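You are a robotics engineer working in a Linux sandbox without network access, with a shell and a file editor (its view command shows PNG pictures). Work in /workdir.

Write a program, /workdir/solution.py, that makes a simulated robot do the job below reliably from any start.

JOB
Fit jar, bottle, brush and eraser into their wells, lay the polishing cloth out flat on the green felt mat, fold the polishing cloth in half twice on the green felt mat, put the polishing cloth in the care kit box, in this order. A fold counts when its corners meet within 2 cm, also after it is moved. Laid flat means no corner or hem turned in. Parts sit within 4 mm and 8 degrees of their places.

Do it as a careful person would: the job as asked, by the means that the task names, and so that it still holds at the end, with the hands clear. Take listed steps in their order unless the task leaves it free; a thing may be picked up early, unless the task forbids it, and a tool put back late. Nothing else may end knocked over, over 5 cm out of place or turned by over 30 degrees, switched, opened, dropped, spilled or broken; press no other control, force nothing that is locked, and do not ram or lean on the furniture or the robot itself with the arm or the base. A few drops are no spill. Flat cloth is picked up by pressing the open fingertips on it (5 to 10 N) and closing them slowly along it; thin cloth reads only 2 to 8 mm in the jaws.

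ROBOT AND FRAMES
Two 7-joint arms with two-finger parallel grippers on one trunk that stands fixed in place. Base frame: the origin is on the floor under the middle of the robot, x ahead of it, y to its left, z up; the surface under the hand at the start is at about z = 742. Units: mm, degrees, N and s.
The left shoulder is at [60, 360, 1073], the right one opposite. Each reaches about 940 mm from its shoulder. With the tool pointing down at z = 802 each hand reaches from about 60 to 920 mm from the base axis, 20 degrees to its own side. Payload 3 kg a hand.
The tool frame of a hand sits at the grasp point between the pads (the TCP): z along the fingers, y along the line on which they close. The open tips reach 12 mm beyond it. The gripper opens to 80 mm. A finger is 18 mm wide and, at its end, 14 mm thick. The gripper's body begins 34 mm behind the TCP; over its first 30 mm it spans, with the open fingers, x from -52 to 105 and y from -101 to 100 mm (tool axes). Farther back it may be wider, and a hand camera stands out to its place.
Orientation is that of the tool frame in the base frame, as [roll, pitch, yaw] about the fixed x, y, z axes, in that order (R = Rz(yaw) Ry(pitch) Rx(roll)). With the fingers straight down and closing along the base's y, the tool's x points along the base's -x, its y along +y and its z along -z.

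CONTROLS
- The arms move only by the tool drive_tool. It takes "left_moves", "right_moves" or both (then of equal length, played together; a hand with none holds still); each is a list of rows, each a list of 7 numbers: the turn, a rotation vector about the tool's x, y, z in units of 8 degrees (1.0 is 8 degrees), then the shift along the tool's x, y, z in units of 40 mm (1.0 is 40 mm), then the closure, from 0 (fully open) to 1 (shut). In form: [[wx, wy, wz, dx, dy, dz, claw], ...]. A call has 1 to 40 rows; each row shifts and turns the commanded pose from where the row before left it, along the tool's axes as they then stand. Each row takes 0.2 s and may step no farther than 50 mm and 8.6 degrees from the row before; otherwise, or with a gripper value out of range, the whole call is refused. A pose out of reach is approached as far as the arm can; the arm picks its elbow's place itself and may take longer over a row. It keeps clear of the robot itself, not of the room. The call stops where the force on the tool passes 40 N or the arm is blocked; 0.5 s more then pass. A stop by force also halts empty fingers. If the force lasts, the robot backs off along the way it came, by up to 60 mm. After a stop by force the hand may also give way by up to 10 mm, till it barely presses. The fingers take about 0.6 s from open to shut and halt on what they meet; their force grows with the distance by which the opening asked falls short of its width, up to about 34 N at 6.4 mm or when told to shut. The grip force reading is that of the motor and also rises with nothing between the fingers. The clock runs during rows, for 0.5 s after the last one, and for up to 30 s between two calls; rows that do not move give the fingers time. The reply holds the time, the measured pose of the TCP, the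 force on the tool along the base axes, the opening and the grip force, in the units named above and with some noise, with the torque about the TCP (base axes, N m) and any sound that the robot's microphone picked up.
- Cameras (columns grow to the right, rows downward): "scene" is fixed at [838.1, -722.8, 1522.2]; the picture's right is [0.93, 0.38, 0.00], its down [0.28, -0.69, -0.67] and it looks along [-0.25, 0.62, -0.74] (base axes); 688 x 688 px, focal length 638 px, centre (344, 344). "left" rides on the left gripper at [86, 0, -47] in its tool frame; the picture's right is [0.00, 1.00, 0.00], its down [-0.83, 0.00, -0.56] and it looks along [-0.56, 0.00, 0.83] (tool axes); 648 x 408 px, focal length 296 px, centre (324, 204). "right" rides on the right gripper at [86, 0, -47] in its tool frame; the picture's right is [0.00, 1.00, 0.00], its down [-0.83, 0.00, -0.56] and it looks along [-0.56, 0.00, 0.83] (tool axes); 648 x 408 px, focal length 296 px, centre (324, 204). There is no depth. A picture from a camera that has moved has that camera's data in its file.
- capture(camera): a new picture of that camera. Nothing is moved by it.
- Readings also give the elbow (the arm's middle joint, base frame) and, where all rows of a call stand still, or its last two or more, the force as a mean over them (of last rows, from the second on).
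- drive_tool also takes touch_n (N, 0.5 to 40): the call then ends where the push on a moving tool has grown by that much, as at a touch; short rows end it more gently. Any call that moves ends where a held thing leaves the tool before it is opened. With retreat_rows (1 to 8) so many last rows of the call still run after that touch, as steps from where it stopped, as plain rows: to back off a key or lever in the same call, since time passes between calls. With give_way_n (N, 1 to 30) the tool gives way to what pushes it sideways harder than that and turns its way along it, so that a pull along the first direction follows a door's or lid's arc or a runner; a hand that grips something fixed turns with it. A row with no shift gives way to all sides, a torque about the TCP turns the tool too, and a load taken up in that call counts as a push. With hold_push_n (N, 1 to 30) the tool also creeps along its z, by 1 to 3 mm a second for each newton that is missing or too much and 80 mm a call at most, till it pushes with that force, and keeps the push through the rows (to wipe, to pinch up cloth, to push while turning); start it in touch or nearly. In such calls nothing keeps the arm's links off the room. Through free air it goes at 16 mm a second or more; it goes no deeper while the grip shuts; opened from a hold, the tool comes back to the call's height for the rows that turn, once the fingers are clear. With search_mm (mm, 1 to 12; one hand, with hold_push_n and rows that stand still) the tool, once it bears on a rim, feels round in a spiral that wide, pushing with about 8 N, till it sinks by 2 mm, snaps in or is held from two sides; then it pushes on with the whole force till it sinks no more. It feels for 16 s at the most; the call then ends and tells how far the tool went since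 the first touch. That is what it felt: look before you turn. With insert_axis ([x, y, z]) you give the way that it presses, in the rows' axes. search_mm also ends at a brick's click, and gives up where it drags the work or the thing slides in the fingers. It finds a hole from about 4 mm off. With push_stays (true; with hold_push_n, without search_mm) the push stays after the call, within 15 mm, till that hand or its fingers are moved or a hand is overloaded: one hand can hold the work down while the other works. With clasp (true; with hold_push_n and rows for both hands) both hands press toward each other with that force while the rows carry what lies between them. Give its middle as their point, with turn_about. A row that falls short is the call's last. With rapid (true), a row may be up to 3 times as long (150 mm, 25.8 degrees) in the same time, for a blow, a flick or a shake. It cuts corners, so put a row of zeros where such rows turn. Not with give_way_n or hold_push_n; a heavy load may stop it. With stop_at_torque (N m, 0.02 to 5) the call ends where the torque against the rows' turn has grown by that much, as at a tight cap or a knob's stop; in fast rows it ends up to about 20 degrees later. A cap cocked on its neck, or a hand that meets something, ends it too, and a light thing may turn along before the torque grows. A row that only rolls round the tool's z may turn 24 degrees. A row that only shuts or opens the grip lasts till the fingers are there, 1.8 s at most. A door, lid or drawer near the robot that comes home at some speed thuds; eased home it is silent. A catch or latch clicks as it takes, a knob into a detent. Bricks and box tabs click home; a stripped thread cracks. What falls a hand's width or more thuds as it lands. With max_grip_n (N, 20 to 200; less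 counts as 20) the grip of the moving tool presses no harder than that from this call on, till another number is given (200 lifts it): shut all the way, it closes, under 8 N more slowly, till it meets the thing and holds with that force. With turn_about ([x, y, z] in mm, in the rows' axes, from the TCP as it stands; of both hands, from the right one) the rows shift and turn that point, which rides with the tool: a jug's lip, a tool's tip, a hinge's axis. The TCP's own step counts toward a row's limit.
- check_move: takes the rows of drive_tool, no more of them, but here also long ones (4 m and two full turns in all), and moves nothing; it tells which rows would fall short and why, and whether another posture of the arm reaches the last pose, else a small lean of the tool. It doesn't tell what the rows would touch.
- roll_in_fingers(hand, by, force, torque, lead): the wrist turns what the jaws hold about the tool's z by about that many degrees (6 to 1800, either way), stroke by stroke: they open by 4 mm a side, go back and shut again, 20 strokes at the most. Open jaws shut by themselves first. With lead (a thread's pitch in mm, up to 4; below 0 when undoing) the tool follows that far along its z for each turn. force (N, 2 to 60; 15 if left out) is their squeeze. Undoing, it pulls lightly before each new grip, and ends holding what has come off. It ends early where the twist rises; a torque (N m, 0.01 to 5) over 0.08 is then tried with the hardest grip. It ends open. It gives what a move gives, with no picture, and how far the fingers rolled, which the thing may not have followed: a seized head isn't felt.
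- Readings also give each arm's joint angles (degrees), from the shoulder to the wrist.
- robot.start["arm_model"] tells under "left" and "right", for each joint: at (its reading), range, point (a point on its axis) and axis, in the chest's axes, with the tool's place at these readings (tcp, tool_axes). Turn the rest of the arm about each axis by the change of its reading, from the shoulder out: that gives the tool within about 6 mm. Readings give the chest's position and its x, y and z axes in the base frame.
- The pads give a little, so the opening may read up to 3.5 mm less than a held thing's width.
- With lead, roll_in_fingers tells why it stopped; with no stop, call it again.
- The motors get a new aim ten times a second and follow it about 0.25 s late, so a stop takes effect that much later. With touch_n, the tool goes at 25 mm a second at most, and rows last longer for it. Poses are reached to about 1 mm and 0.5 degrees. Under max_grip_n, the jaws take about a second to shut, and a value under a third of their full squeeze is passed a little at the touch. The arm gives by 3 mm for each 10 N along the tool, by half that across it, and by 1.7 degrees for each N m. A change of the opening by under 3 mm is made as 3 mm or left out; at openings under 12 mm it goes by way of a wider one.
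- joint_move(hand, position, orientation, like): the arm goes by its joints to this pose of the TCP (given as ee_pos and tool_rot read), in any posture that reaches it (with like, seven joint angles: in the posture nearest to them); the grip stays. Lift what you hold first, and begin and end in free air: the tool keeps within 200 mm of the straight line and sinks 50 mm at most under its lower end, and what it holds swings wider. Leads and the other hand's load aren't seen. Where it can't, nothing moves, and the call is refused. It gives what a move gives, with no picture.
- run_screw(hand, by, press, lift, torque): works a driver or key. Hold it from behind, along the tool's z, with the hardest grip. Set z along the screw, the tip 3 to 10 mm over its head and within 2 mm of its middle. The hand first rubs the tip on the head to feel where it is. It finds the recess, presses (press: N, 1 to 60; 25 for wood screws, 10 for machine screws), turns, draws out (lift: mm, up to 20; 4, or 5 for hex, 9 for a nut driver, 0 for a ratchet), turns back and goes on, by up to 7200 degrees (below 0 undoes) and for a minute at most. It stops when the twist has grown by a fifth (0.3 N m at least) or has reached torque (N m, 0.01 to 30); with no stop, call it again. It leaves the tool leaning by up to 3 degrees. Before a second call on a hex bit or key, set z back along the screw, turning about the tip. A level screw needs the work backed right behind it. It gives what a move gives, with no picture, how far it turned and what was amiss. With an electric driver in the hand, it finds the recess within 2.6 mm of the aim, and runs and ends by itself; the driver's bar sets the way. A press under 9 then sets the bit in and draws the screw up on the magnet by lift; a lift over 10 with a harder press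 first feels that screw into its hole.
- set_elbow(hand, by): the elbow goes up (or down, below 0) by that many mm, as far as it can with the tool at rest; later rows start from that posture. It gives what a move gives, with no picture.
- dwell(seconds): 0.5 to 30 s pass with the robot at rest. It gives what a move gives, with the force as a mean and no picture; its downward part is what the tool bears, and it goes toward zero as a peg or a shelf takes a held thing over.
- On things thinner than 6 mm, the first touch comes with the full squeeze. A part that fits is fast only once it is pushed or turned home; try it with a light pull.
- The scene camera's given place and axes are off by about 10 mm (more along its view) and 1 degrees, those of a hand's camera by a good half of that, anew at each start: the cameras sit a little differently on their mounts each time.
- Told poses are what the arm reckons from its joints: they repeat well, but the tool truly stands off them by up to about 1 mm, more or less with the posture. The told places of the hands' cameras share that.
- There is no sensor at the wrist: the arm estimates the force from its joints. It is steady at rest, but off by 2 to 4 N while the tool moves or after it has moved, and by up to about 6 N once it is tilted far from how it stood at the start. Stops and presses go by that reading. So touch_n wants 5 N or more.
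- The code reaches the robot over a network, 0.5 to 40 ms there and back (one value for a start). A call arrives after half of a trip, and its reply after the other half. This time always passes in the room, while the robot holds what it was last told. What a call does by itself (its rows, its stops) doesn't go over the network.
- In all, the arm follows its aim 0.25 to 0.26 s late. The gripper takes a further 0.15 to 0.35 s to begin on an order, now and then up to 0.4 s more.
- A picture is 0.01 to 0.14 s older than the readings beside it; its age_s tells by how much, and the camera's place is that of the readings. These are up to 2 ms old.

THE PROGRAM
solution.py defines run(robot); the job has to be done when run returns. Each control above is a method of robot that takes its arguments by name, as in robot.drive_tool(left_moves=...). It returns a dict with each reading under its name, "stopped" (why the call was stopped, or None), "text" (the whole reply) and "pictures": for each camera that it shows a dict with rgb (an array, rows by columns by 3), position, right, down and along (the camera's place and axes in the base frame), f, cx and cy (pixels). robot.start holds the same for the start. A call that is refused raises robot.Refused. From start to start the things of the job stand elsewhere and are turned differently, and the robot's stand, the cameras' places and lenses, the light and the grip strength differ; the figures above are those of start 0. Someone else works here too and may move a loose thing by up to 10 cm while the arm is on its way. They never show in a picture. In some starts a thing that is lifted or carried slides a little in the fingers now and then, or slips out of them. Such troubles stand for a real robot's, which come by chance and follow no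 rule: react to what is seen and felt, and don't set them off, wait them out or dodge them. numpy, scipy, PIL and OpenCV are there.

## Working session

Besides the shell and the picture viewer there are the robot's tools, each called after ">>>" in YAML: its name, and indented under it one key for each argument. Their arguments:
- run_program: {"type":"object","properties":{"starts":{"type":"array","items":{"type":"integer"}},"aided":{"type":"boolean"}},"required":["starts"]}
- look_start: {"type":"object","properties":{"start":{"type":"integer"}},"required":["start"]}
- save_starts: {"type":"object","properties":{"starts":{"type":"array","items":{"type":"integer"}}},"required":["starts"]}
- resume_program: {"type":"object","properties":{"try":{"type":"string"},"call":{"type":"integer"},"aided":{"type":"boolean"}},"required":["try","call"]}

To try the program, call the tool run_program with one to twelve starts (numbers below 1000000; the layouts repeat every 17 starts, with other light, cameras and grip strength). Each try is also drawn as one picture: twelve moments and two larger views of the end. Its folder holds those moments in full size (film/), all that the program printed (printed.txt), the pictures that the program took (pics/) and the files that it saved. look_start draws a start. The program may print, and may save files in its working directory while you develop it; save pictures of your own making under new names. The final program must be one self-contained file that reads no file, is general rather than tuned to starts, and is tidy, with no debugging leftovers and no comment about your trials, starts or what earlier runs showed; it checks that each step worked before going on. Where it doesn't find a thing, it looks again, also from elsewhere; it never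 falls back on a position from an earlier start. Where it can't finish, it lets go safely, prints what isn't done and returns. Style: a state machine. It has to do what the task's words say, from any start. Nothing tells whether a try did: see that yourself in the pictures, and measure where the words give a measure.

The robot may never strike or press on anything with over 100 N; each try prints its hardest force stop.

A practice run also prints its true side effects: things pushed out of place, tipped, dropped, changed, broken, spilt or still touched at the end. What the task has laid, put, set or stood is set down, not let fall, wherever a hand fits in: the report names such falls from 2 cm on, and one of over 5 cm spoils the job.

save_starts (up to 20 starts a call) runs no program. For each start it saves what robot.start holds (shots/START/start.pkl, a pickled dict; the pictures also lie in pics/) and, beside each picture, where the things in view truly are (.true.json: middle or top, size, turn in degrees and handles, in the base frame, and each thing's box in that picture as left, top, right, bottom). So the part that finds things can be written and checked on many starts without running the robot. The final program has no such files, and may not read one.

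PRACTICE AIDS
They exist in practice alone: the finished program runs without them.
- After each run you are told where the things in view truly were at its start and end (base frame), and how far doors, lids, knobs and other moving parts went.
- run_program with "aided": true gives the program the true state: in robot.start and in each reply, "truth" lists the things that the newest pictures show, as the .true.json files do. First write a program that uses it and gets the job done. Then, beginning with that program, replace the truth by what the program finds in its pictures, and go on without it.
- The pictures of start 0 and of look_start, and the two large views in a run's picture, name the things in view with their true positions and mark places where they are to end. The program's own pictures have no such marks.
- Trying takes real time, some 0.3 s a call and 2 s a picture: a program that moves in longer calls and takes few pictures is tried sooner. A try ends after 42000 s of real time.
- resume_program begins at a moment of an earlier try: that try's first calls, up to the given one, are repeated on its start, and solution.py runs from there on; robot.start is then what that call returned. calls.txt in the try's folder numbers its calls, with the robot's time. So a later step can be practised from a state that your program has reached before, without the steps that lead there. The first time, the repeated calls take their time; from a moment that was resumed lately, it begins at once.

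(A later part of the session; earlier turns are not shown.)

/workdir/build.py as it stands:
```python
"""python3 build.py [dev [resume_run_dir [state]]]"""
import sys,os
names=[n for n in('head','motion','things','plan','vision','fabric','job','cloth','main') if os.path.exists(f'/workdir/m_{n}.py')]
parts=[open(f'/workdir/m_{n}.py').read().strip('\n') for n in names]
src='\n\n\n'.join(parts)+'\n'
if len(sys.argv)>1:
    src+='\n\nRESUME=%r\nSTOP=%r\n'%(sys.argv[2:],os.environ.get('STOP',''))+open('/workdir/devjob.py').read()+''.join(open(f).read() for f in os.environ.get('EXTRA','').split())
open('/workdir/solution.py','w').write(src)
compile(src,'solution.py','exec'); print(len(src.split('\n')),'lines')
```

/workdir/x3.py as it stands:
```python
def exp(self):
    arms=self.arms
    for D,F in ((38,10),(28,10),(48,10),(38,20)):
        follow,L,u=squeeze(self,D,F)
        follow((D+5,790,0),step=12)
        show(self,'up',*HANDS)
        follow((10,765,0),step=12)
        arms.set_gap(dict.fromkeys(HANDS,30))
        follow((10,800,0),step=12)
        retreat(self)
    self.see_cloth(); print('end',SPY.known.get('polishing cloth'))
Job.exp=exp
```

View /workdir/v/a.jpg

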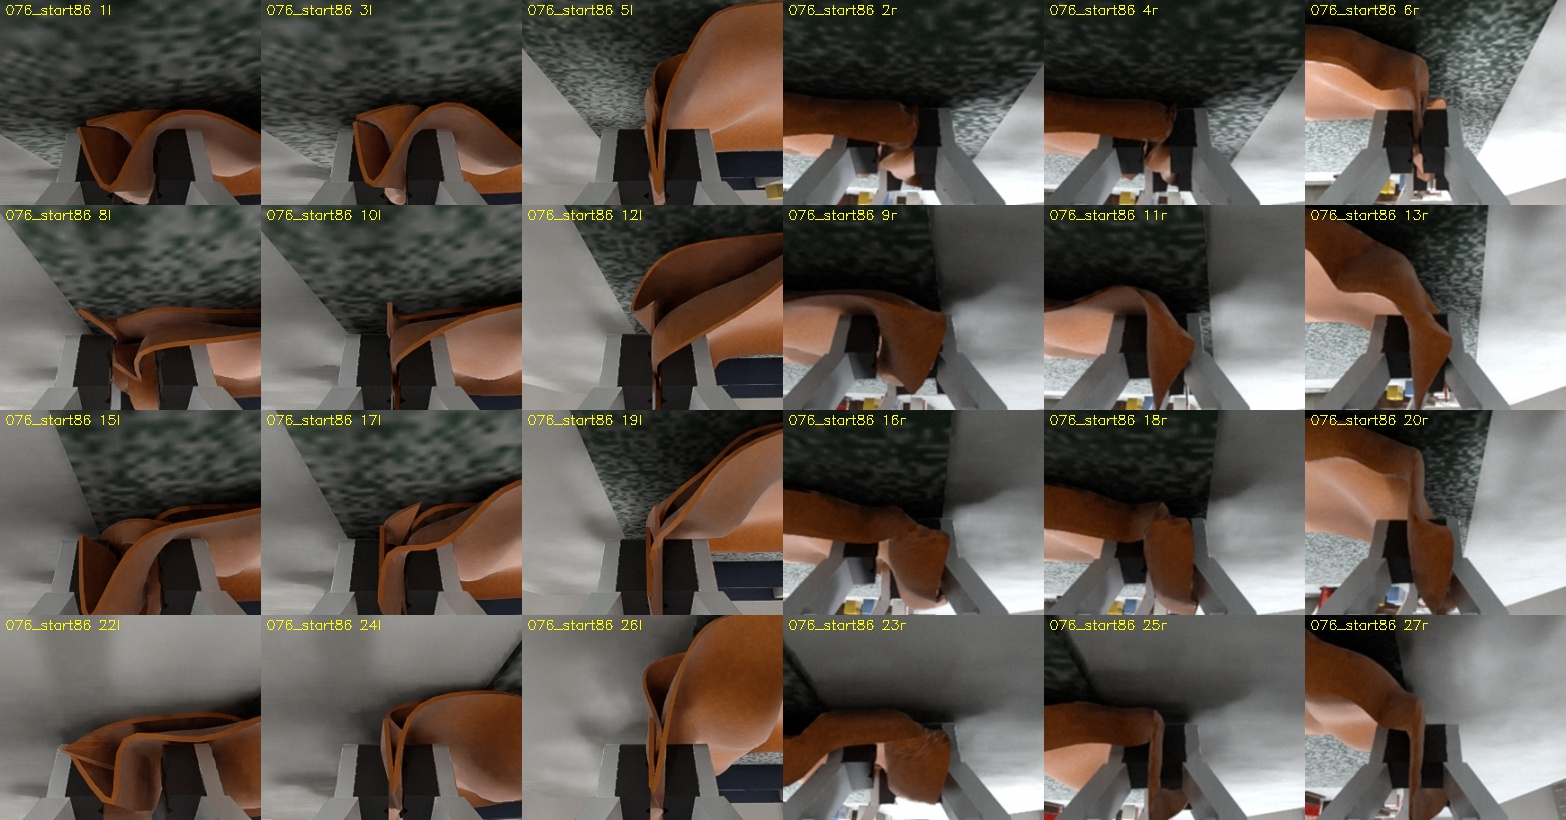

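```bash
cd /workdir && for r in 075_start86 076_start86 074_start86 074_start88; do echo $r $(grep -o "real [0-9]*" runs/$r/trace.txt | awk '{s+=$2} END {print s}') pics $(grep -c " pic " runs/$r/trace.txt); done; ls -la --time-style=full-iso runs/076_start86 | awk '{print $7,$9}' | sort | head -3;  ls -la --time-style=full-iso runs/076_start86 | awk '{print $7,$9}' | sort | tail -2; awk '/^==/{st=$2} /real/{for(i=1;i<=NF;i++) if($i=="real") s[st]+=$(i+1)} END {for(k in s) print k,s[k]}' runs/074_start88/trace.txt
```

```text
075_start86 386 pics 16
076_start86 718 pics 29
074_start86 1715 pics 70
074_start88 1635 pics 67
 
00:00:00.000000000 calls.txt
00:00:00.000000000 film.png
21:36:28.873164055 film
21:36:28.897164055 .
turn_packet 144
check_all 11
survey 35
centre_cloth 53
fold_once 212
take_part 112
smooth_cloth 137
let_go 37
insert_part 83
turn_strip 93
stow_cloth 208
study_cloth 87
fold_twice 339
tapped 10
carry_part 74
```

```bash
cd /workdir && ls && wc -l m_*.py x3.py x4.py devjob.py build.py
```

```text
__pycache__
build.py
dev.py
dev_drop.py
devjob.py
ed.py
geo.py
lib0.py
lp.py
m_cloth.py
m_fabric.py
m_head.py
m_job.py
m_main.py
m_motion.py
m_plan.py
m_things.py
m_vision.py
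mont.py
mp.py
mz.py
old_cloth1.txt
pics
pk.py
rect.py
runs
s1.py
s2.py
shots
sm.py
solution.py
sq.py
start0
t1.py
t10.py
t11.py
t12.py
t13.py
t14.py
t15.py
t16.py
t2.py
t3.py
t4.py
t5.py
t6.py
t7.py
t8.py
t9.py
t_plan.py
tl.py
tv.py
tv2.py
tv3.py
tv4.py
v
v2.sh
vw.py
x1.py
x2.py
x3.py
x4.py
zm.py
  307 m_cloth.py
   97 m_fabric.py
   13 m_head.py
  350 m_job.py
   21 m_main.py
  181 m_motion.py
  175 m_plan.py
   86 m_things.py
  414 m_vision.py
   12 x3.py
   28 x4.py
   72 devjob.py
    9 build.py
 1765 total
```

```bash
cd /workdir && cat m_cloth.py
```

```text
# ---------------------------------------------------------------------------
# The cloth
# ---------------------------------------------------------------------------

HALF = CLOTH_SIDE / 2
SLIDE_N = 6
CLOTH_GRIP_N = 20
PINCH_GAP = 57
INSET, DEPTH, ASIDE, PIN_N, CARRY_Z = 15, 38, 0, 4, 812
GATHERED_GAP = 22
MM_PER_N = 0.55
AHEAD, LEFT, BACK, RIGHT = 0.0, 90.0, 180.0, -90.0
SIDE = {"left": 1, "right": -1}
PRESSING_HAND = np.vstack([HAND_BODY, finger_points(FULL_OPENING)])


@dataclass(frozen=True)
class Fold:
    """Both hands pinch the line to fold, lift it till the halves hang together, and lay them down toward the robot.

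    Each row of lifting and laying holds the way toward the robot, the height and the lean of the fingers.
    """
    pitch: float
    force: float
    thinnest: float
    lifting: tuple
    laying: tuple
    trailing: tuple = ()


FIRST_FOLD = Fold(0, 8, 1.2, ((0, 800, 0), (0, 830, 0), (-50, 900, 0)),
                  ((-20, 880, 0), (40, 830, 0), (100, 785, 0), (130, 763, 0)))
SECOND_FOLD = Fold(20, 25, 2.95, ((0, 800, 0), (0, 860, 0), (-45, 898, 4), (-95, 906, 10)),
                   ((-85, 885, 12), (-25, 877, 24), (35, 855, 38), (85, 832, 47), (135, 811, 50)))


def touching(pose):
    """The pose at the height where the fingertips just meet flat cloth."""
    return at_height(pose, MAT_Z + TIP_LENGTH + 2.5 + pose[4] / 10)


class ClothWork(PartStates):
    """Looking at the cloth, sliding it and pinching it."""

    cloth = None

    @property
    def home(self):
        """Where the cloth's middle should be for folding."""
        return vec(self.mat.origin[0] - MAT_SIZE[0] / 2 + HALF + 17, max(0.0, self.box_side + 195))

    @property
    def box_side(self):
        return self.box.origin[1] + BOX_SIZE[1] / 2

    def see_cloth(self, level=MAT_Z + 2):
        """Looks from above, from one place after another, till the cloth's whole rim has been seen."""
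        target = self.cloth.centre if self.cloth else self.mat((0, 270, 0))[:2]
        views = []
        for turn, elsewhere in ((0, (0, 0)), (40, (0, 300)), (-40, (-60, -300)), (0, (-250, 0)), (70, (0, 0))):
            views.append(self.unscreened(self.look_at(target - (40, 0), 1030, turn)))
            cloth = Silhouette(views, self.mat.origin, level)
            if cloth.whole:
                self.cloth = cloth
                return cloth
            target = (cloth.centre + cloth.cut.mean(axis=0)) / 2 if cloth.found else self.mat((*elsewhere, 0))[:2]
        raise GiveUp("the cloth was not found")

    def cloth_stayed(self, hand, slack):
        return self.cloth.stayed(self.unscreened(self.look(hand)), slack)

    def bear_down(self, poses, force):
        """Presses open fingertips on the cloth, by as much as the arms give under that force. Returns the aims."""
        self.arms.move({hand: [raised(touching(pose), 3)] for hand, pose in poses.items()}, step=15, rest=0)
        pressed = {hand: raised(touching(pose), -MM_PER_N * force) for hand, pose in poses.items()}
        self.arms.move({hand: [pose] for hand, pose in pressed.items()}, step=3)
        return pressed

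    def plan_slide(self, start, end):
        """The hand and poses that get farthest along a slide; start and end are x, y and the hand's yaw."""
        fence = Obstacle(self.mat @ Frame.upright(0, MAT_SIZE[1] / 2 + 115, 0, 0), (500, 100), 0, TRAVEL_Z)
        obstacles, choices = self.obstacles() + [fence], []
        for hand, flip, pitch in product(HANDS, (-180, 0, 180), (0, 10, 18)):
            poses = [touching(vec(x, y, 0, yaw + flip, pitch, 0)) for x, y, yaw in np.linspace(start, end, 21)]
            margins = [min(reach_margin(hand, pose), 3 * clearance(Frame.of_tool(pose)(PRESSING_HAND), obstacles) - 15)
                       for pose in poses]
            count = next((k for k, margin in enumerate(margins) if margin < 0), len(poses))
            if count > 1:
                twist = abs(poses[count // 2][3] - bearing(poses[count // 2][:2] - SHOULDERS[hand][:2]))
                merit = count - pitch / 20 + min(40, *margins[:count]) / 40 - twist / 400
                choices.append((merit, hand, poses[0], poses[count - 1]))
        return max(choices, key=lambda choice: choice[0])[1:] if choices else None

    def slide_cloth(self, start, end):
        """Presses the open fingertips on the cloth and slides it over the mat, if it still lies where it did."""
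        plan, arms = self.plan_slide(start, end), self.arms
        if plan is None:
            return
        hand, first, last = plan
        self.bring(hand, at_height(first, TRAVEL_Z))
        if not self.cloth_stayed(hand, 20):
            return
        arms.go(hand, raised(first, 45), rest=0)
        height = self.bear_down({hand: first}, SLIDE_N)[hand][2]
        arms.go(hand, at_height(last, height), step=25, turn=5, rest=0)
        arms.go(hand, raised(arms.aim[hand], 50), step=30, rest=0)
        self.cloth.centre = self.cloth.centre + (last - first)[:2] * 0.8

    def work_fingers(self, poses_at, goal):
        """Takes pressed fingers slowly to an opening; poses_at(opening) gives the hands' poses on the way."""
        arms, hands = self.arms, list(poses_at(goal))
        for _ in range(8):
            now = max((arms.opening(hand) for hand in hands), key=lambda opening: abs(opening - goal))
            if abs(now - goal) < 3:
                break
            gaps = np.linspace(now, goal, 1 + round(abs(now - goal) / 5))[1:]
            paths = {hand: [poses_at(gap)[hand] for gap in gaps] for hand in hands}
            if arms.play(paths, dict.fromkeys(hands, gaps), max_grip_n=200):
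                gaps = {hand: arms.opening(hand) for hand in hands}
                arms.move({hand: [poses_at(gaps[hand])[hand]] for hand in hands}, gaps=gaps)

    def pinch(self, poses, force):
        """Gathers a ridge under the pressed fingertips, then takes the pressure off and shuts them on it."""
        pressed = self.bear_down(poses, force)
        self.work_fingers(lambda gap: pressed, GATHERED_GAP)
        for _ in range(3):
            if not self.arms.move({hand: [raised(touching(pose), 2)] for hand, pose in poses.items()}, step=4):
                break
        self.shut_on_cloth(poses)

    def unpinch(self, poses, force):
        """Lets a pinched ridge go and spreads it flat again."""
        self.arms.set_gap(dict.fromkeys(poses, GATHERED_GAP))
        pressed = self.bear_down(poses, force)
        self.work_fingers(lambda _: pressed, PINCH_GAP)

    def shut_on_cloth(self, hands):
        for _ in range(4):
            stopped = self.arms.set_gap(dict.fromkeys(hands, 0), max_grip_n=CLOTH_GRIP_N)
            if not stopped and all(self.arms.opening(hand) < 10 for hand in hands):
                break

    def fold(self, fold, left, right):
        """Folds the cloth along the line through two points. Returns whether the hands held it to the end."""
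        arms, yaw = self.arms, bearing(left - right) - 90
        poses = {hand: vec(*point, MAT_Z + 45, yaw - 90 * SIDE[hand], fold.pitch, -SIDE[hand] * fold.force / 32)
                 for hand, point in zip(HANDS, (left, right))}
        apart = {hand: at_height(pose, TRAVEL_Z) - vec(*heading(pose[3]) * 50, 0, 0, 0, 0) for hand, pose in poses.items()}

        def follow(rows, **options):
            routes = {hand: [vec(*(pose[:2] - heading(yaw) * way), z, *pose[3:5], SIDE[hand] * lean)
                             for way, z, lean in rows] for hand, pose in poses.items()}
            arms.move(routes, **options)

        def holding():
            return fold.thinnest < arms.opening("left") < 10 and 1.2 < arms.opening("right") < 10

        arms.travel(apart, dict.fromkeys(HANDS, PINCH_GAP))
        if not all(self.cloth_stayed(hand, 8) for hand in HANDS):
            return False
        arms.move({hand: [pose] for hand, pose in poses.items()}, step=30)
        self.pinch(poses, fold.force)
        held = holding()
        self.look("left"), self.look("right")
        if held:
            follow(fold.lifting, step=22, rest=2)
            self.look("left"), self.look("right")
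            follow(fold.laying, step=15, rest=0)
            if fold.trailing:
                arms.set_gap({"left": 24})
                poses["left"] = poses["left"] + vec(*heading(yaw + 90) * 45, 0, 0, 0, 0)
                follow(fold.laying[-1:], step=15, rest=0)
                self.look("left"), self.look("right")
                follow(fold.trailing, step=15, rest=0)
            arms.set_gap(dict.fromkeys(HANDS, 24))
            self.cloth.centre = self.cloth.centre - heading(yaw) * 70
        else:
            self.unpinch(poses, fold.force)
        away = vec(*heading(yaw) * -0.8 * fold.laying[-1][2] * held, 35, 0, 0, 0)
        arms.move({hand: [arms.aim[hand] + away] for hand in HANDS}, step=15, rest=0)
        arms.move({hand: [pose] for hand, pose in apart.items()}, rest=0)
        return held


class ClothStates(ClothWork):
    """The states that smooth the cloth, fold it and put it away. Each returns the next state."""

    strokes = 0
    thin_pinches = 0

    def study_cloth(self):
        cloth = self.see_cloth()
        if not cloth.spread:
            return self.smooth_cloth
        if not cloth.flat:
            return self.free_corner
        if np.all(np.abs(cloth.centre - self.home) < (15, 30)) and abs(cloth.yaw) < 8:
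            return self.fold_once
        return self.centre_cloth

    def smooth_cloth(self):
        """Draws the cloth along the mat by its leading edge; what trails behind unrolls on the felt."""
        cloth = self.cloth
        ends = {RIGHT: self.box_side + 75, LEFT: self.mat.origin[1] + 365}
        way = RIGHT if cloth.centre[1] > sum(ends.values()) / 2 else LEFT
        bunched = cloth.share < 0.5
        aside = -40 if bunched and way == RIGHT else (0, 0, 70, 70, -70, -70)[self.strokes % 6]
        point, facing = cloth.edge(way + cloth.yaw, aside)
        point = point - heading(facing) * 18
        self.slide_cloth(vec(*point, facing), vec(point[0] + self.home[0] - cloth.centre[0], ends[way], way))
        self.strokes += 1
        return self.study_cloth

    def free_corner(self):
        """Lifts the cloth beside a corner that is turned in, so that it falls free, and lays it down trailing."""
        _, corner, outward = self.cloth.worst_corner()
        spot = corner - 43 * heading(outward - 45) - 35 * heading(outward + 45)
        plan = self.plan_slide(vec(*spot, outward + 45), vec(*spot + 30 * heading(outward), outward + 45))
        if plan is None:
            return self.smooth_cloth
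        hand, first, last = plan
        self.bring(hand, at_height(first, TRAVEL_Z), PINCH_GAP)
        if self.cloth_stayed(hand, 8):
            self.arms.go(hand, raised(first, 45), rest=0)
            self.pinch({hand: first}, FIRST_FOLD.force)
            self.arms.go(hand, raised(first, 30), raised(last, 75), step=15, rest=2)
            self.look(hand)
            self.arms.go(hand, raised(last, 50), raised(first, 15), raised(first, 2), step=10, rest=0)
            self.unpinch({hand: first}, FIRST_FOLD.force)
            self.arms.go(hand, raised(first, 50), step=30, rest=0)
        return self.study_cloth

    def centre_cloth(self):
        """Draws the flat cloth to where it is folded, by the edge that leads on the way there."""
        cloth = self.cloth
        way = 90 * round(bearing(self.home - cloth.centre) / 90)
        reach = 70 if way == AHEAD else HALF - 25
        self.slide_cloth(vec(*cloth.centre + heading(way + cloth.yaw) * reach, way + cloth.yaw),
                         vec(*self.home + heading(way) * reach, way))
        return self.study_cloth

    def fold_once(self):
        near_left, near_right, far_right, far_left = self.cloth.corners(self.cloth.yaw)
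        left, right = (near_left + far_left) / 2, (near_right + far_right) / 2
        inward = 35 * unit(right - left)
        self.fold(FIRST_FOLD, left + inward, right - inward)
        return self.turn_strip if self.see_cloth().folded(1) else self.study_cloth

    def turn_strip(self):
        """Turns the once folded cloth a quarter, so that its open side faces left."""
        self.slide_cloth(vec(*self.cloth.centre, self.cloth.yaw), vec(*self.home, 90))
        return self.fold_twice

    def fold_twice(self):
        cloth = self.see_cloth()
        near, _, _, far = cloth.corners(cloth.yaw)
        inward = heading(bearing(far - near) - 90)
        if not self.fold(SECOND_FOLD, (near + far) / 2 + INSET * inward, (near + far) / 2 + (INSET + 97) * inward):
            return self.fold_twice
        if not self.see_cloth().folded(2):
            raise GiveUp("the second fold is not neat")
        return self.turn_packet

    def turn_packet(self):
        """Turns the folded cloth a quarter, so that its last fold faces the box."""
        tray = self.box((*TRAY_CENTRE, 0))
        self.slide_cloth(vec(*self.cloth.centre, self.cloth.yaw), vec(tray[0], self.box_side + 130, 90))
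        return self.stow_cloth

    def stow_cloth(self):
        cloth, arms = self.see_cloth(), self.arms
        point, facing = cloth.edge(RIGHT + cloth.yaw, -ASIDE)
        tray = self.box((*TRAY_CENTRE, 0))

        def at(way, z, lean=4):
            return vec(*(point + heading(facing) * way), z, facing + 90, 0, lean)

        first = at(4 - DEPTH / 2, TRAVEL_Z)
        self.bring("right", first, DEPTH + 8)
        if not self.cloth_stayed("right", 8):
            return self.stow_cloth
        arms.go("right", at_height(first, 800), rest=0)
        height = self.bear_down({"right": first}, PIN_N)["right"][2]
        self.work_fingers(lambda gap: {"right": at(gap / 2 - DEPTH, height)}, 18)
        arms.go("right", at(6 - DEPTH, 760), step=4)
        self.shut_on_cloth(["right"])
        self.look("right")
        self.thin_pinches += 1
        if arms.opening("right") < 4.6 and self.thin_pinches < 3:
            arms.set_gap({"right": 30})
            return self.stow_cloth

        def over_tray(way, z):
            return vec(*self.box((TRAY_CENTRE[0] - ASIDE - 5, DEPTH - 32 - way, 0))[:2], z, self.box.yaw, 0, 30)

        arms.go("right", at(10 - DEPTH, 785), at(30 - DEPTH, CARRY_Z, 20), over_tray(-65, CARRY_Z), step=15)
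        self.look("right")
        arms.go("right", over_tray(13, CARRY_Z), over_tray(45, 805), over_tray(60, 790), step=15)
        self.look("right")
        arms.set_gap({"right": 24})
        arms.go("right", over_tray(80, 825), step=15)
        self.cloth.centre = tray[:2]
        return self.check_all

    def check_all(self):
        self.see_cloth(TRAY_FLOOR + 3)
        return None
```

```bash
cd /workdir && cat x4.py x3.py m_main.py build.py devjob.py
```

```text
def show(self,tag,*hands):
    SPY.tag=tag; SPY.known.pop('polishing cloth',None)
    for h in hands: self.look(h)
    t=SPY.known.get('polishing cloth'); print(tag,t and t[0],t and t[-1],[self.arms.opening(h) for h in HANDS],self.arms.pose('left')[:3].round())
def squeeze(self,D,F,insets=(22,28),lean=3,pitch=20,hard=200):
    arms=self.arms; cloth=self.see_cloth(); print('strip D',D,'F',F,insets,SPY.known.get('polishing cloth')[0])
    nl,nr,fr,fl=cloth.corners(cloth.yaw)
    yaw=bearing(fl+fr-nl-nr); u=heading(yaw); across=unit(nr-nl)
    pts={'left':nl+across*insets[0],'right':nr-across*insets[1]}
    L=np.linalg.norm((fl+fr-nl-nr)/2)
    def at(way,z,lean): return {h:vec(*(pts[h]+u*way),z,yaw-90*SIDE[h],pitch,SIDE[h]*lean) for h in HANDS}
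    G=D+10
    first=at(D-G/2,TRAVEL_Z,lean)
    arms.travel({h:p-vec(*heading(p[3])*50,0,0,0,0) for h,p in first.items()},dict.fromkeys(HANDS,G))
    arms.move({h:[at_height(p,790)] for h,p in first.items()},step=30)
    z=self.bear_down(first,F)['left'][2]
    self.work_fingers(lambda gap:at(D-gap/2,z,lean),16)
    show(self,'gathered',*HANDS)
    arms.move({h:[p] for h,p in at(D-6,758.5,lean).items()},step=4)
    for _ in range(3):
        if not arms.set_gap(dict.fromkeys(HANDS,0),max_grip_n=hard): break
    show(self,'shut',*HANDS)
    def follow(*rows,**k): arms.move({h:[at(*r)[h] for r in rows] for h in HANDS},**k)
    return follow,L,u
def retreat(self):
    arms=self.arms
    arms.move({h:[at_height(arms.aim[h],TRAVEL_Z)-vec(*heading(arms.aim[h][3])*50,0,0,0,0)] for h in HANDS},rest=0)
def exp(self):
    arms=self.arms
    for D,F in ((38,10),(28,10),(48,10),(38,20)):
        follow,L,u=squeeze(self,D,F)
        follow((D+5,790,0),step=12)
        show(self,'up',*HANDS)
        follow((10,765,0),step=12)
        arms.set_gap(dict.fromkeys(HANDS,30))
        follow((10,800,0),step=12)
        retreat(self)
    self.see_cloth(); print('end',SPY.known.get('polishing cloth'))
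Job.exp=exp
class Job(ClothStates):
    """Runs the states one after another, each a limited number of times."""

    VISITS = 14

    def run(self, state):
        visits = Counter()
        try:
            while state:
                visits[state.__name__, self.part] += 1
                if visits[state.__name__, self.part] > self.VISITS and state != self.choose_part:
                    raise GiveUp(f"{state.__name__} does not succeed")
                state = state()
        except (GiveUp, self.robot.Refused) as reason:
            print("Stopped:", reason)
        self.arms.travel(PARK, dict.fromkeys(HANDS, FULL_OPENING))


def run(robot):
    job = Job(robot)
    job.run(job.survey)
"""python3 build.py [dev [resume_run_dir [state]]]"""
import sys,os
names=[n for n in('head','motion','things','plan','vision','fabric','job','cloth','main') if os.path.exists(f'/workdir/m_{n}.py')]
parts=[open(f'/workdir/m_{n}.py').read().strip('\n') for n in names]
src='\n\n\n'.join(parts)+'\n'
if len(sys.argv)>1:
    src+='\n\nRESUME=%r\nSTOP=%r\n'%(sys.argv[2:],os.environ.get('STOP',''))+open('/workdir/devjob.py').read()+''.join(open(f).read() for f in os.environ.get('EXTRA','').split())
open('/workdir/solution.py','w').write(src)
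compile(src,'solution.py','exec'); print(len(src.split('\n')),'lines')
import pickle,time,glob,os,traceback,io
np.set_printoptions(precision=1,suppress=True,linewidth=200)
class Spy:
    def __init__(s,robot):
        s.r=robot; s.start=robot.start; s.Refused=robot.Refused; s.log=[]; s.n=0; s.truth=robot.start.get('truth'); s.last=robot.start; s.tag=''
        s.f=open('trace.txt','w'); s.pic=open('log.pks','wb'); s.k=0; s.known={}
    def say(s,*a): print(*a,file=s.f,flush=True)
    def __getattr__(s,name):
        def f(**k):
            t=time.time(); r=getattr(s.r,name)(**k); s.n+=1
            if 'clock' in r:
                s.last=r
                hs=[h for h in HANDS if h+'_moves' in k or k.get('hand')==h]
                line='#%d t=%.1f real %.0f n=%d %s %s'%(s.n,r['clock'],time.time()-t,len(k.get('left_moves') or k.get('right_moves') or []),{a:b for a,b in k.items() if 'moves' not in a} or '',r['stopped'] or '')
                for h in hs: line+=' | %s %s %s F%s o%.1f g%.0f'%(h[0],r[h+'_ee_pos'],r[h+'_tool_rot'],r[h+'_force'],r[h+'_opening'],r[h+'_grip_force'])
                extra=[l for l in r['text'].split('\n') if not l.startswith(('left','right','clock','chest','stopped')) or ' hand' in l[:12]]
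                s.say(line,*extra)
            if name=='capture':
                d={**s.last,**r}; c=k['camera']; p=dict(d['pictures'][c]); p['rgb']=cv2.imencode('.png',p['rgb'],[cv2.IMWRITE_PNG_COMPRESSION,1])[1]; d['pictures']={c:p}
                pickle.dump((s.tag,c,d),s.pic); s.pic.flush(); s.say('#%d pic %d %s %s'%(s.n,s.k,c,s.tag)); s.k+=1
                for t in r.get('truth',[]):
                    n=t['name']; v=np.array(t.get('own_corners') or t.get('centre') or t.get('top')).round().astype(int).tolist()
                    v=(v,t.get('turn'),t.get('lies_open'),t.get('top_z'))
                    if s.known.get(n)!=v:
                        s.known[n]=v; s.say('     truth',n,*[x for x in v if x is not None])
            return r
        return f
class Pick(pickle.Pickler):
    def persistent_id(s,o):
        if isinstance(o,Spy): return 'spy'
        if isinstance(o,Part): return 'part:'+o.name
        if isinstance(o,type) and o.__name__ in globals() and globals()[o.__name__] is o: return 'class:'+o.__name__
def unpick(f,spy):
    u=pickle.Unpickler(f)
    u.persistent_load=lambda i: spy if i=='spy' else next(p for p in PARTS if p.name==i[5:]) if i[:5]=='part:' else globals()[i[6:]]
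    return u.load()
QUIET=('choose_part','let_go','carry_part','study_cloth','take_part','survey','insert_part','turn_strip','turn_packet')
def note(*a): SPY.say('   >',*a)
def spread(C): return [round(float(np.linalg.norm(np.subtract(C[i],C[j])))) for i,j in((0,1),(1,2),(2,3),(3,0),(0,2),(1,3))]
_see=ClothStates.see_cloth
def see_noted(self,*a,**k):
    c=_see(self,*a,**k); K=c.corners(c.yaw); t=SPY.known.get('polishing cloth')
    note('cloth share %.3f yaw %.1f'%(c.share,c.yaw),c.centre.round(),K.astype(int).tolist(),spread(K),'TRUE',t and (spread(t[0]),t[2:]))
    return c
ClothStates.see_cloth=see_noted
def run(robot):
    global SPY
    SPY=spy=Spy(robot); job=Job(spy); name='survey'
    if RESUME:
        best=None
        for f in glob.glob('/workdir/runs/%s*/snap_*.pkl'%RESUME[0]):
            if abs(float(f.split('snap_')[1].split('_')[0])-robot.start['clock'])<0.06 and (best is None or f>best): 
                d=unpick(open(f,'rb'),spy)
                if np.allclose(d[1]['arms'].reading['right_ee_pos']+d[1]['arms'].reading['left_ee_pos'],robot.start['right_ee_pos']+robot.start['left_ee_pos'],atol=1): best=f; name,state=d
        job.__dict__.update(state); name=RESUME[1] if len(RESUME)>1 else name
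    k=[0]
    def wrapped(n,fn):
        def w():
            spy.tag=n; k[0]+=1
            with open('snap_%.1f_%03d_%s.pkl'%(job.arms.reading['clock'],k[0],n),'wb') as f: Pick(f).dump((n,{a:b for a,b in job.__dict__.items() if type(b).__name__!="function"}))
            spy.say('== %s %s (after call %d)'%(n,job.part.name if job.part else '',spy.n)); n in QUIET or print(n,end=' ')
            if n in STOP.split(','): return None
            t=time.process_time(); nxt=fn(); spy.say('   cpu %.1f'%(time.process_time()-t)); return nxt
        w.__name__=n; return w
    import inspect,re
    src=open('/workdir/solution.py').read()
    for n in set(re.findall(r'self\.(\w+)(?= if | else |$|,|\))',src,re.M))|{name}:
        fn=getattr(type(job),n,None)
        if inspect.isfunction(fn) and len(inspect.signature(fn).parameters)==1 and 'def %s(self)'%n in src: setattr(job,n,wrapped(n,getattr(job,n)))
    job.survey_=getattr(job,name)
    try: job.run(job.survey_)
    except Exception: traceback.print_exc(); spy.say(traceback.format_exc())
```

```bash
cd /workdir && cat m_head.py m_motion.py m_things.py m_fabric.py
```

```text
import math
from collections import Counter
from copy import copy
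from dataclasses import dataclass
from functools import cache, cached_property
from itertools import product

import cv2
import numpy as np
from scipy import ndimage
from scipy.optimize import least_squares
from scipy.spatial.transform import Rotation

# ---------------------------------------------------------------------------
# Poses and motion
#
# A pose is [x, y, z, yaw, pitch, roll]. All zero angles: fingers down, closing
# along the base's y, camera on the robot's side. Pitch swings the fingertips
# away from the camera, roll swings them to the left.
# ---------------------------------------------------------------------------

HANDS = ("left", "right")
FINGERS_DOWN = np.diag([-1.0, 1.0, -1.0])
FULL_OPENING = 80.0
TIP_LENGTH = 12.0
TRAVEL_Z = 890.0
UP = np.array([0.0, 0.0, 1.0])


def vec(*values):
    return np.array(values, float)


PARK = {"left": vec(430, 420, 1000, 0, 0, 0), "right": vec(430, -440, 1000, 0, 0, 0)}


def unit(v):
    return v / (np.linalg.norm(v, axis=-1, keepdims=True) + 1e-9)


def heading(degrees):
    return vec(math.cos(math.radians(degrees)), math.sin(math.radians(degrees)))


def bearing(v):
    return math.degrees(math.atan2(v[1], v[0]))


def wrap(degrees, period=360.0):
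    return (degrees + period / 2) % period - period / 2


def turned(yaw, pitch=0.0, roll=0.0):
    return Rotation.from_euler("ZYX", [yaw, -pitch, roll], degrees=True).as_matrix()


def tool_axes(pose):
    return turned(*pose[3:]) @ FINGERS_DOWN


def pose_from(position, axes, near_yaw):
    yaw, pitch, roll = Rotation.from_matrix(axes @ FINGERS_DOWN).as_euler("ZYX", degrees=True)
    return vec(*position, near_yaw + wrap(yaw - near_yaw), -pitch, roll)


def raised(pose, by):
    return pose + vec(0, 0, by, 0, 0, 0)


def at_height(pose, z):
    return raised(pose, z - pose[2])


class Arms:
    """Drives both arms through base-frame poses and keeps their last readings."""

    def __init__(self, robot):
        self.robot = robot
        self.reading = robot.start
        self.aim = {hand: np.zeros(6) for hand in HANDS}
        self.aim = {hand: self.pose(hand) for hand in HANDS}
        self.gap = {hand: self.opening(hand) for hand in HANDS}

    def pose(self, hand):
        axes = Rotation.from_euler("xyz", self.reading[hand + "_tool_rot"], degrees=True).as_matrix()
        return pose_from(self.reading[hand + "_ee_pos"], axes, self.aim[hand][3])

    def opening(self, hand):
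        return self.reading[hand + "_opening"]

    def force(self, hand):
        return np.array(self.reading[hand + "_force"], float)

    def rows(self, start, poses, gaps):
        rows = []
        for pose, gap in zip(poses, gaps):
            axes = tool_axes(start)
            turn = Rotation.from_matrix(axes.T @ tool_axes(pose)).as_rotvec(degrees=True) / 8
            shift = axes.T @ (pose[:3] - start[:3]) / 40
            rows.append([*turn.tolist(), *shift.tolist(), float(np.clip(1 - gap / FULL_OPENING, 0, 1))])
            start = pose
        return rows

    def play(self, paths, gaps=None, **options):
        """Runs one pose a row for each hand in paths. Returns why it stopped, or None."""
        count = len(next(iter(paths.values())))
        gaps = {hand: np.broadcast_to((gaps or {}).get(hand, self.gap[hand]), count) for hand in paths}
        for first in range(0, count, 40):
            part = slice(first, first + 40)
            moves = {hand + "_moves": self.rows(self.aim[hand], paths[hand][part], gaps[hand][part])
                     for hand in paths}
            self.reading = self.robot.drive_tool(**moves, **options)
            stopped = self.reading["stopped"] or ("out of reach" in self.reading["text"] and "out of reach")
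            for hand in paths:
                self.aim[hand] = np.array(paths[hand][part][-1], float)
                self.gap[hand] = float(gaps[hand][part][-1])
                if stopped or "hold_push_n" in options:
                    self.aim[hand] = self.pose(hand)
                    self.aim[hand][2] -= 0.3 * max(0.0, self.force(hand)[2])
            if stopped:
                return stopped
        return None

    def move(self, routes, step=45.0, turn=8.0, rest=1, gaps=None, **options):
        """Moves hands along straight legs, in step with each other; routes holds each hand's waypoints."""
        routes = {hand: np.vstack([self.aim[hand], route]) for hand, route in routes.items()}
        paths = {hand: [] for hand in routes}
        for leg in range(len(next(iter(routes.values()))) - 1):
            changes = [route[leg + 1] - route[leg] for route in routes.values()]
            count = max(max(np.linalg.norm(c[:3]) / step, np.linalg.norm(c[3:]) / turn) for c in changes)
            count = math.ceil(count - 1e-6)
            for hand, route in routes.items():
                paths[hand] += list(np.linspace(route[leg], route[leg + 1], count + 1)[1:])
        for hand, path in paths.items():
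            path += [routes[hand][-1]] * (rest if path else max(rest, 1))
        return self.play(paths, gaps, **options)

    def go(self, hand, *waypoints, gap=None, **options):
        return self.move({hand: waypoints}, gaps=None if gap is None else {hand: gap}, **options)

    def travel(self, targets, gaps=None, height=TRAVEL_Z):
        """Brings empty hands to their targets: up, across and down."""
        self.move({hand: [at_height(self.aim[hand], max(self.aim[hand][2], height))] for hand in targets}, step=35)
        for hand in targets:
            self.aim[hand] = self.pose(hand)
        above = {hand: [at_height(pose, max(pose[2], height))] for hand, pose in targets.items()}
        if self.move(above, gaps=gaps) and self.move(above, gaps=gaps):
            for hand, (pose,) in above.items():
                if np.linalg.norm(self.pose(hand) - pose) > 25:
                    self.unwind(hand)
            self.move(above, gaps=gaps)
        if any(pose[2] < height for pose in targets.values()):
            self.move({hand: [pose] for hand, pose in targets.items()}, step=35)

    def unwind(self, hand):
        """Takes an arm that has run into its joints' ends back to the posture it began in."""
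        self.go(hand, at_height(self.aim[hand], PARK[hand][2]))
        self.reading = self.robot.joint_move(hand=hand, position=PARK[hand][:3].tolist(), orientation=[180, 0, 180],
                                             like=self.robot.start[hand + "_joint angles"])
        self.aim[hand] = PARK[hand].copy()

    def set_gap(self, gaps, rows=1, **options):
        """Opens or shuts fingers evenly over so many rows, with the tools at rest."""
        ramps = {hand: np.linspace(min(self.opening(hand), FULL_OPENING), gap, rows + 1)[1:]
                 for hand, gap in gaps.items()}
        return self.play({hand: [self.aim[hand]] * rows for hand in gaps}, ramps, **options)

    def home_in(self, hand, pose, point=(0, 0, 0), tolerance=0.4, tries=5):
        """Corrects the aim until a point (tool frame) of the measured pose is over its place at pose."""
        wanted = pose[:3] + tool_axes(pose) @ point
        for _ in range(tries):
            now = self.pose(hand)
            miss = vec(*(wanted - now[:3] - tool_axes(now) @ point), *(pose[3:] - now[3:]))
            if np.linalg.norm(miss[:2]) < tolerance and abs(miss[3]) < 0.4:
                break
            self.go(hand, self.aim[hand] + miss * vec(0.8, 0.8, 0.5, 0.8, 0.3, 0.3), rest=1)
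        return np.linalg.norm(miss[:2])


SHOULDERS = {"left": vec(60, 360, 1073), "right": vec(60, -360, 1073)}
WRIST_REACH = 706.0
YAW_RANGE = {"left": (-195.0, 105.0), "right": (-105.0, 195.0)}


def reach_margin(hand, pose):
    """How far (mm) the wrist is from full stretch; negative too where the last joint runs out."""
    along = tool_axes(pose)[:, 2]
    outward = pose[:3] - 207 * along - SHOULDERS[hand]
    wrist = outward - 88 * unit(outward - along * (outward @ along))
    low, high = YAW_RANGE[hand]
    twist = pose[3] - bearing(outward)
    return min(WRIST_REACH - np.linalg.norm(wrist), 2 * (twist - low), 2 * (high - twist))


# ---------------------------------------------------------------------------
# The things of the job
# ---------------------------------------------------------------------------

MAT_Z = 742.0
MAT_SIZE = (420.0, 900.0)
BOX_SIZE = (286.0, 206.0)
BOX_INSIDE = (282.0, 200.4)
BOX_TOP = 768.0
INSERT_TOP = 764.0
WELL_FLOOR = 750.0
TRAY_FLOOR = 746.0
TRAY_CENTRE = (-39.0, 0.0)
TRAY_SIZE = (200.0, 198.0)
WELL_PLAY = 1.2
UPRIGHT = 5.0


class Frame:
    """Place and orientation of a rigid thing."""

    def __init__(self, origin, axes):
        self.origin, self.axes = np.array(origin, float), axes

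    @staticmethod
    def upright(x, y, z, yaw):
        return Frame((x, y, z), turned(yaw))

    @staticmethod
    def of_tool(pose):
        return Frame(pose[:3], tool_axes(pose))

    def __call__(self, points):
        return np.asarray(points, float) @ self.axes.T + self.origin

    def __matmul__(self, other):
        return Frame(self(other.origin), self.axes @ other.axes)

    def inverse(self):
        return Frame(-self.origin @ self.axes, self.axes.T)

    def nudged(self, change):
        """Shifted along (mm) and turned about (degrees) its own axes."""
        return self @ Frame(change[:3], Rotation.from_rotvec(change[3:6], degrees=True).as_matrix())

    def as_pose(self, near_yaw):
        return pose_from(self.origin, self.axes, near_yaw)

    @property
    def yaw(self):
        return bearing(self.axes[:, 0])

    @property
    def tilt(self):
        return math.degrees(math.acos(np.clip(self.axes[2, 2], -1, 1)))


@dataclass(frozen=True)
class Part:
    """A part's own frame has its origin in the middle of its foot, x along its length."""
    name: str
    size: tuple
    round: bool
    well: tuple
    grip_height: float
    grip_turn: float
    grip_shifts: tuple
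    pitches: tuple

    @property
    def middle(self):
        return vec(0, 0, self.size[2] / 2)

    def span(self, grip):
        """The part's width between the fingers; grip is the tool's frame in the part's."""
        return np.abs(grip.axes[:, 1]) @ self.size

    def seat(self, box):
        return box @ Frame.upright(*self.well, WELL_FLOOR - MAT_Z, 90)


JAR = Part("jar", (50, 50, 43), True, (102, 66), 35, 0, (0,), (0, 10, 20))
BOTTLE = Part("bottle", (34, 34, 92), True, (102, 8), 62, 0, (0,), (0, 10, 20))
BRUSH = Part("brush", (72, 28, 36), False, (118, -58), 33, 0, (-12, -18), (0, 10, 20))
ERASER = Part("eraser", (50, 18, 32), False, (80, -58), 35, 90, (0,), (28, -30))
PARTS = (JAR, BOTTLE, BRUSH, ERASER)
# ---------------------------------------------------------------------------
# The looks of the cloth
# ---------------------------------------------------------------------------

CLOTH_SIDE = 302.0


def redness(view):
    red, green, blue = cv2.split(view.colours)
    return np.minimum(red - green, 3 * (green - blue)) / (red + green + 0.05)


class Silhouette:
    """The cloth from above: the largest patch of ground that is orange in every view that shows it."""

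    def __init__(self, views, centre, level=MAT_Z + 2):
        origin = np.round(centre[:2]) - (400, 560)
        ground = lattice(origin[0] + np.arange(800), origin[1] + np.arange(1120), (level,)).reshape(1120, 800, 3)
        seen, bare = np.zeros((2, *ground.shape[:2]), bool)
        for view in views:
            pixels = view.project(ground).astype(np.float32)
            shown = view.lookup(view.clear, pixels)
            seen |= shown
            bare |= shown & (cv2.remap(redness(view), pixels, None, cv2.INTER_LINEAR) < 0.07)
        mask = cv2.morphologyEx((seen & ~bare).astype(np.uint8), cv2.MORPH_OPEN, np.ones((3, 3)))
        contours = cv2.findContours(mask, cv2.RETR_EXTERNAL, cv2.CHAIN_APPROX_NONE)[0]
        contour = max(contours, key=cv2.contourArea, default=np.zeros((1, 1, 2), np.int32))
        inside = cv2.fillPoly(np.zeros_like(mask), [contour], 1)
        self.rim = contour[:, 0] + origin
        self.points = ground[inside > 0][:, :2]
        self.centre = self.points.mean(axis=0)
        self.share = len(self.points) / CLOTH_SIDE ** 2
        hidden = ndimage.binary_dilation(~seen, iterations=3)[contour[:, 0, 1], contour[:, 0, 0]]
        self.cut = self.rim[hidden]

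    @property
    def found(self):
        return self.share > 0.08

    @property
    def whole(self):
        return self.found and len(self.cut) < 15

    @property
    def yaw(self):
        """The turn of the smallest rectangle round it, between -45 and 45 degrees."""
        return wrap(cv2.minAreaRect(self.rim.astype(np.float32))[2], 90)

    def extent(self, direction):
        return np.ptp(self.rim @ heading(direction))

    def edge(self, direction, aside=0.0, length=110.0):
        """The middle and the outward bearing of a stretch of the rim that faces in direction."""
        out, left = heading(direction), heading(direction + 90)
        local = (self.rim - self.centre) @ np.c_[left, out] - (aside, 0)
        stations = np.arange(-length / 2, length / 2 + 1, 5)
        depths = [local[np.abs(local[:, 0] - station) < 2, 1].max(initial=-np.inf) for station in stations]
        met = np.isfinite(depths)
        slope, depth = np.polyfit(stations[met], np.array(depths)[met], 1)
        return self.centre + left * aside + out * depth, direction - math.degrees(math.atan(slope))

    def corners(self, yaw):
        """Its outermost points: near left, near right, far right and far left."""
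        return np.array([self.rim[np.argmax(self.rim @ heading(yaw + turn))] for turn in (135, 225, 315, 45)])

    def worst_corner(self):
        """Of the points where its edges would meet, the one farthest off the rim: how far, the point, its bearing."""
        found = []
        for direction in self.yaw + np.arange(0, 360, 90):
            (first, facing), (second, turned_facing) = self.edge(direction, 80, 60), self.edge(direction + 90, -80, 60)
            normals = np.array([heading(facing), heading(turned_facing)])
            point = np.linalg.lstsq(normals, np.sum(normals * (first, second), axis=1), rcond=None)[0]
            found.append((np.linalg.norm(self.rim - point, axis=1).min(), point, direction + 45))
        return max(found, key=lambda corner: corner[0])

    @property
    def spread(self):
        return self.share > 0.985

    @property
    def flat(self):
        return self.spread and self.worst_corner()[0] < 7

    def folded(self, times):
        """Whether it has the outline of a cloth folded in half so many times."""
        short, long = sorted(self.extent(self.yaw + turn) for turn in (0, 90))
        if times == 1:
            return 0.47 < self.share < 0.59 and short < 172 and 285 < long < 328
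        return 0.22 < self.share < 0.34 and long < 190

    def stayed(self, view, slack):
        """Whether a later picture still shows cloth all over it, but for slack along the rim."""
        points = self.points[::23]
        points = points[[cv2.pointPolygonTest(self.rim.astype(np.float32), point.tolist(), True) > slack for point in points]]
        pixels = view.project(np.insert(points, 2, MAT_Z + 2, axis=1))
        shown = view.lookup(view.clear, pixels)
        return np.sum(view.lookup(redness(view), pixels)[shown] < 0.07) < 8 + 0.01 * shown.sum()
```

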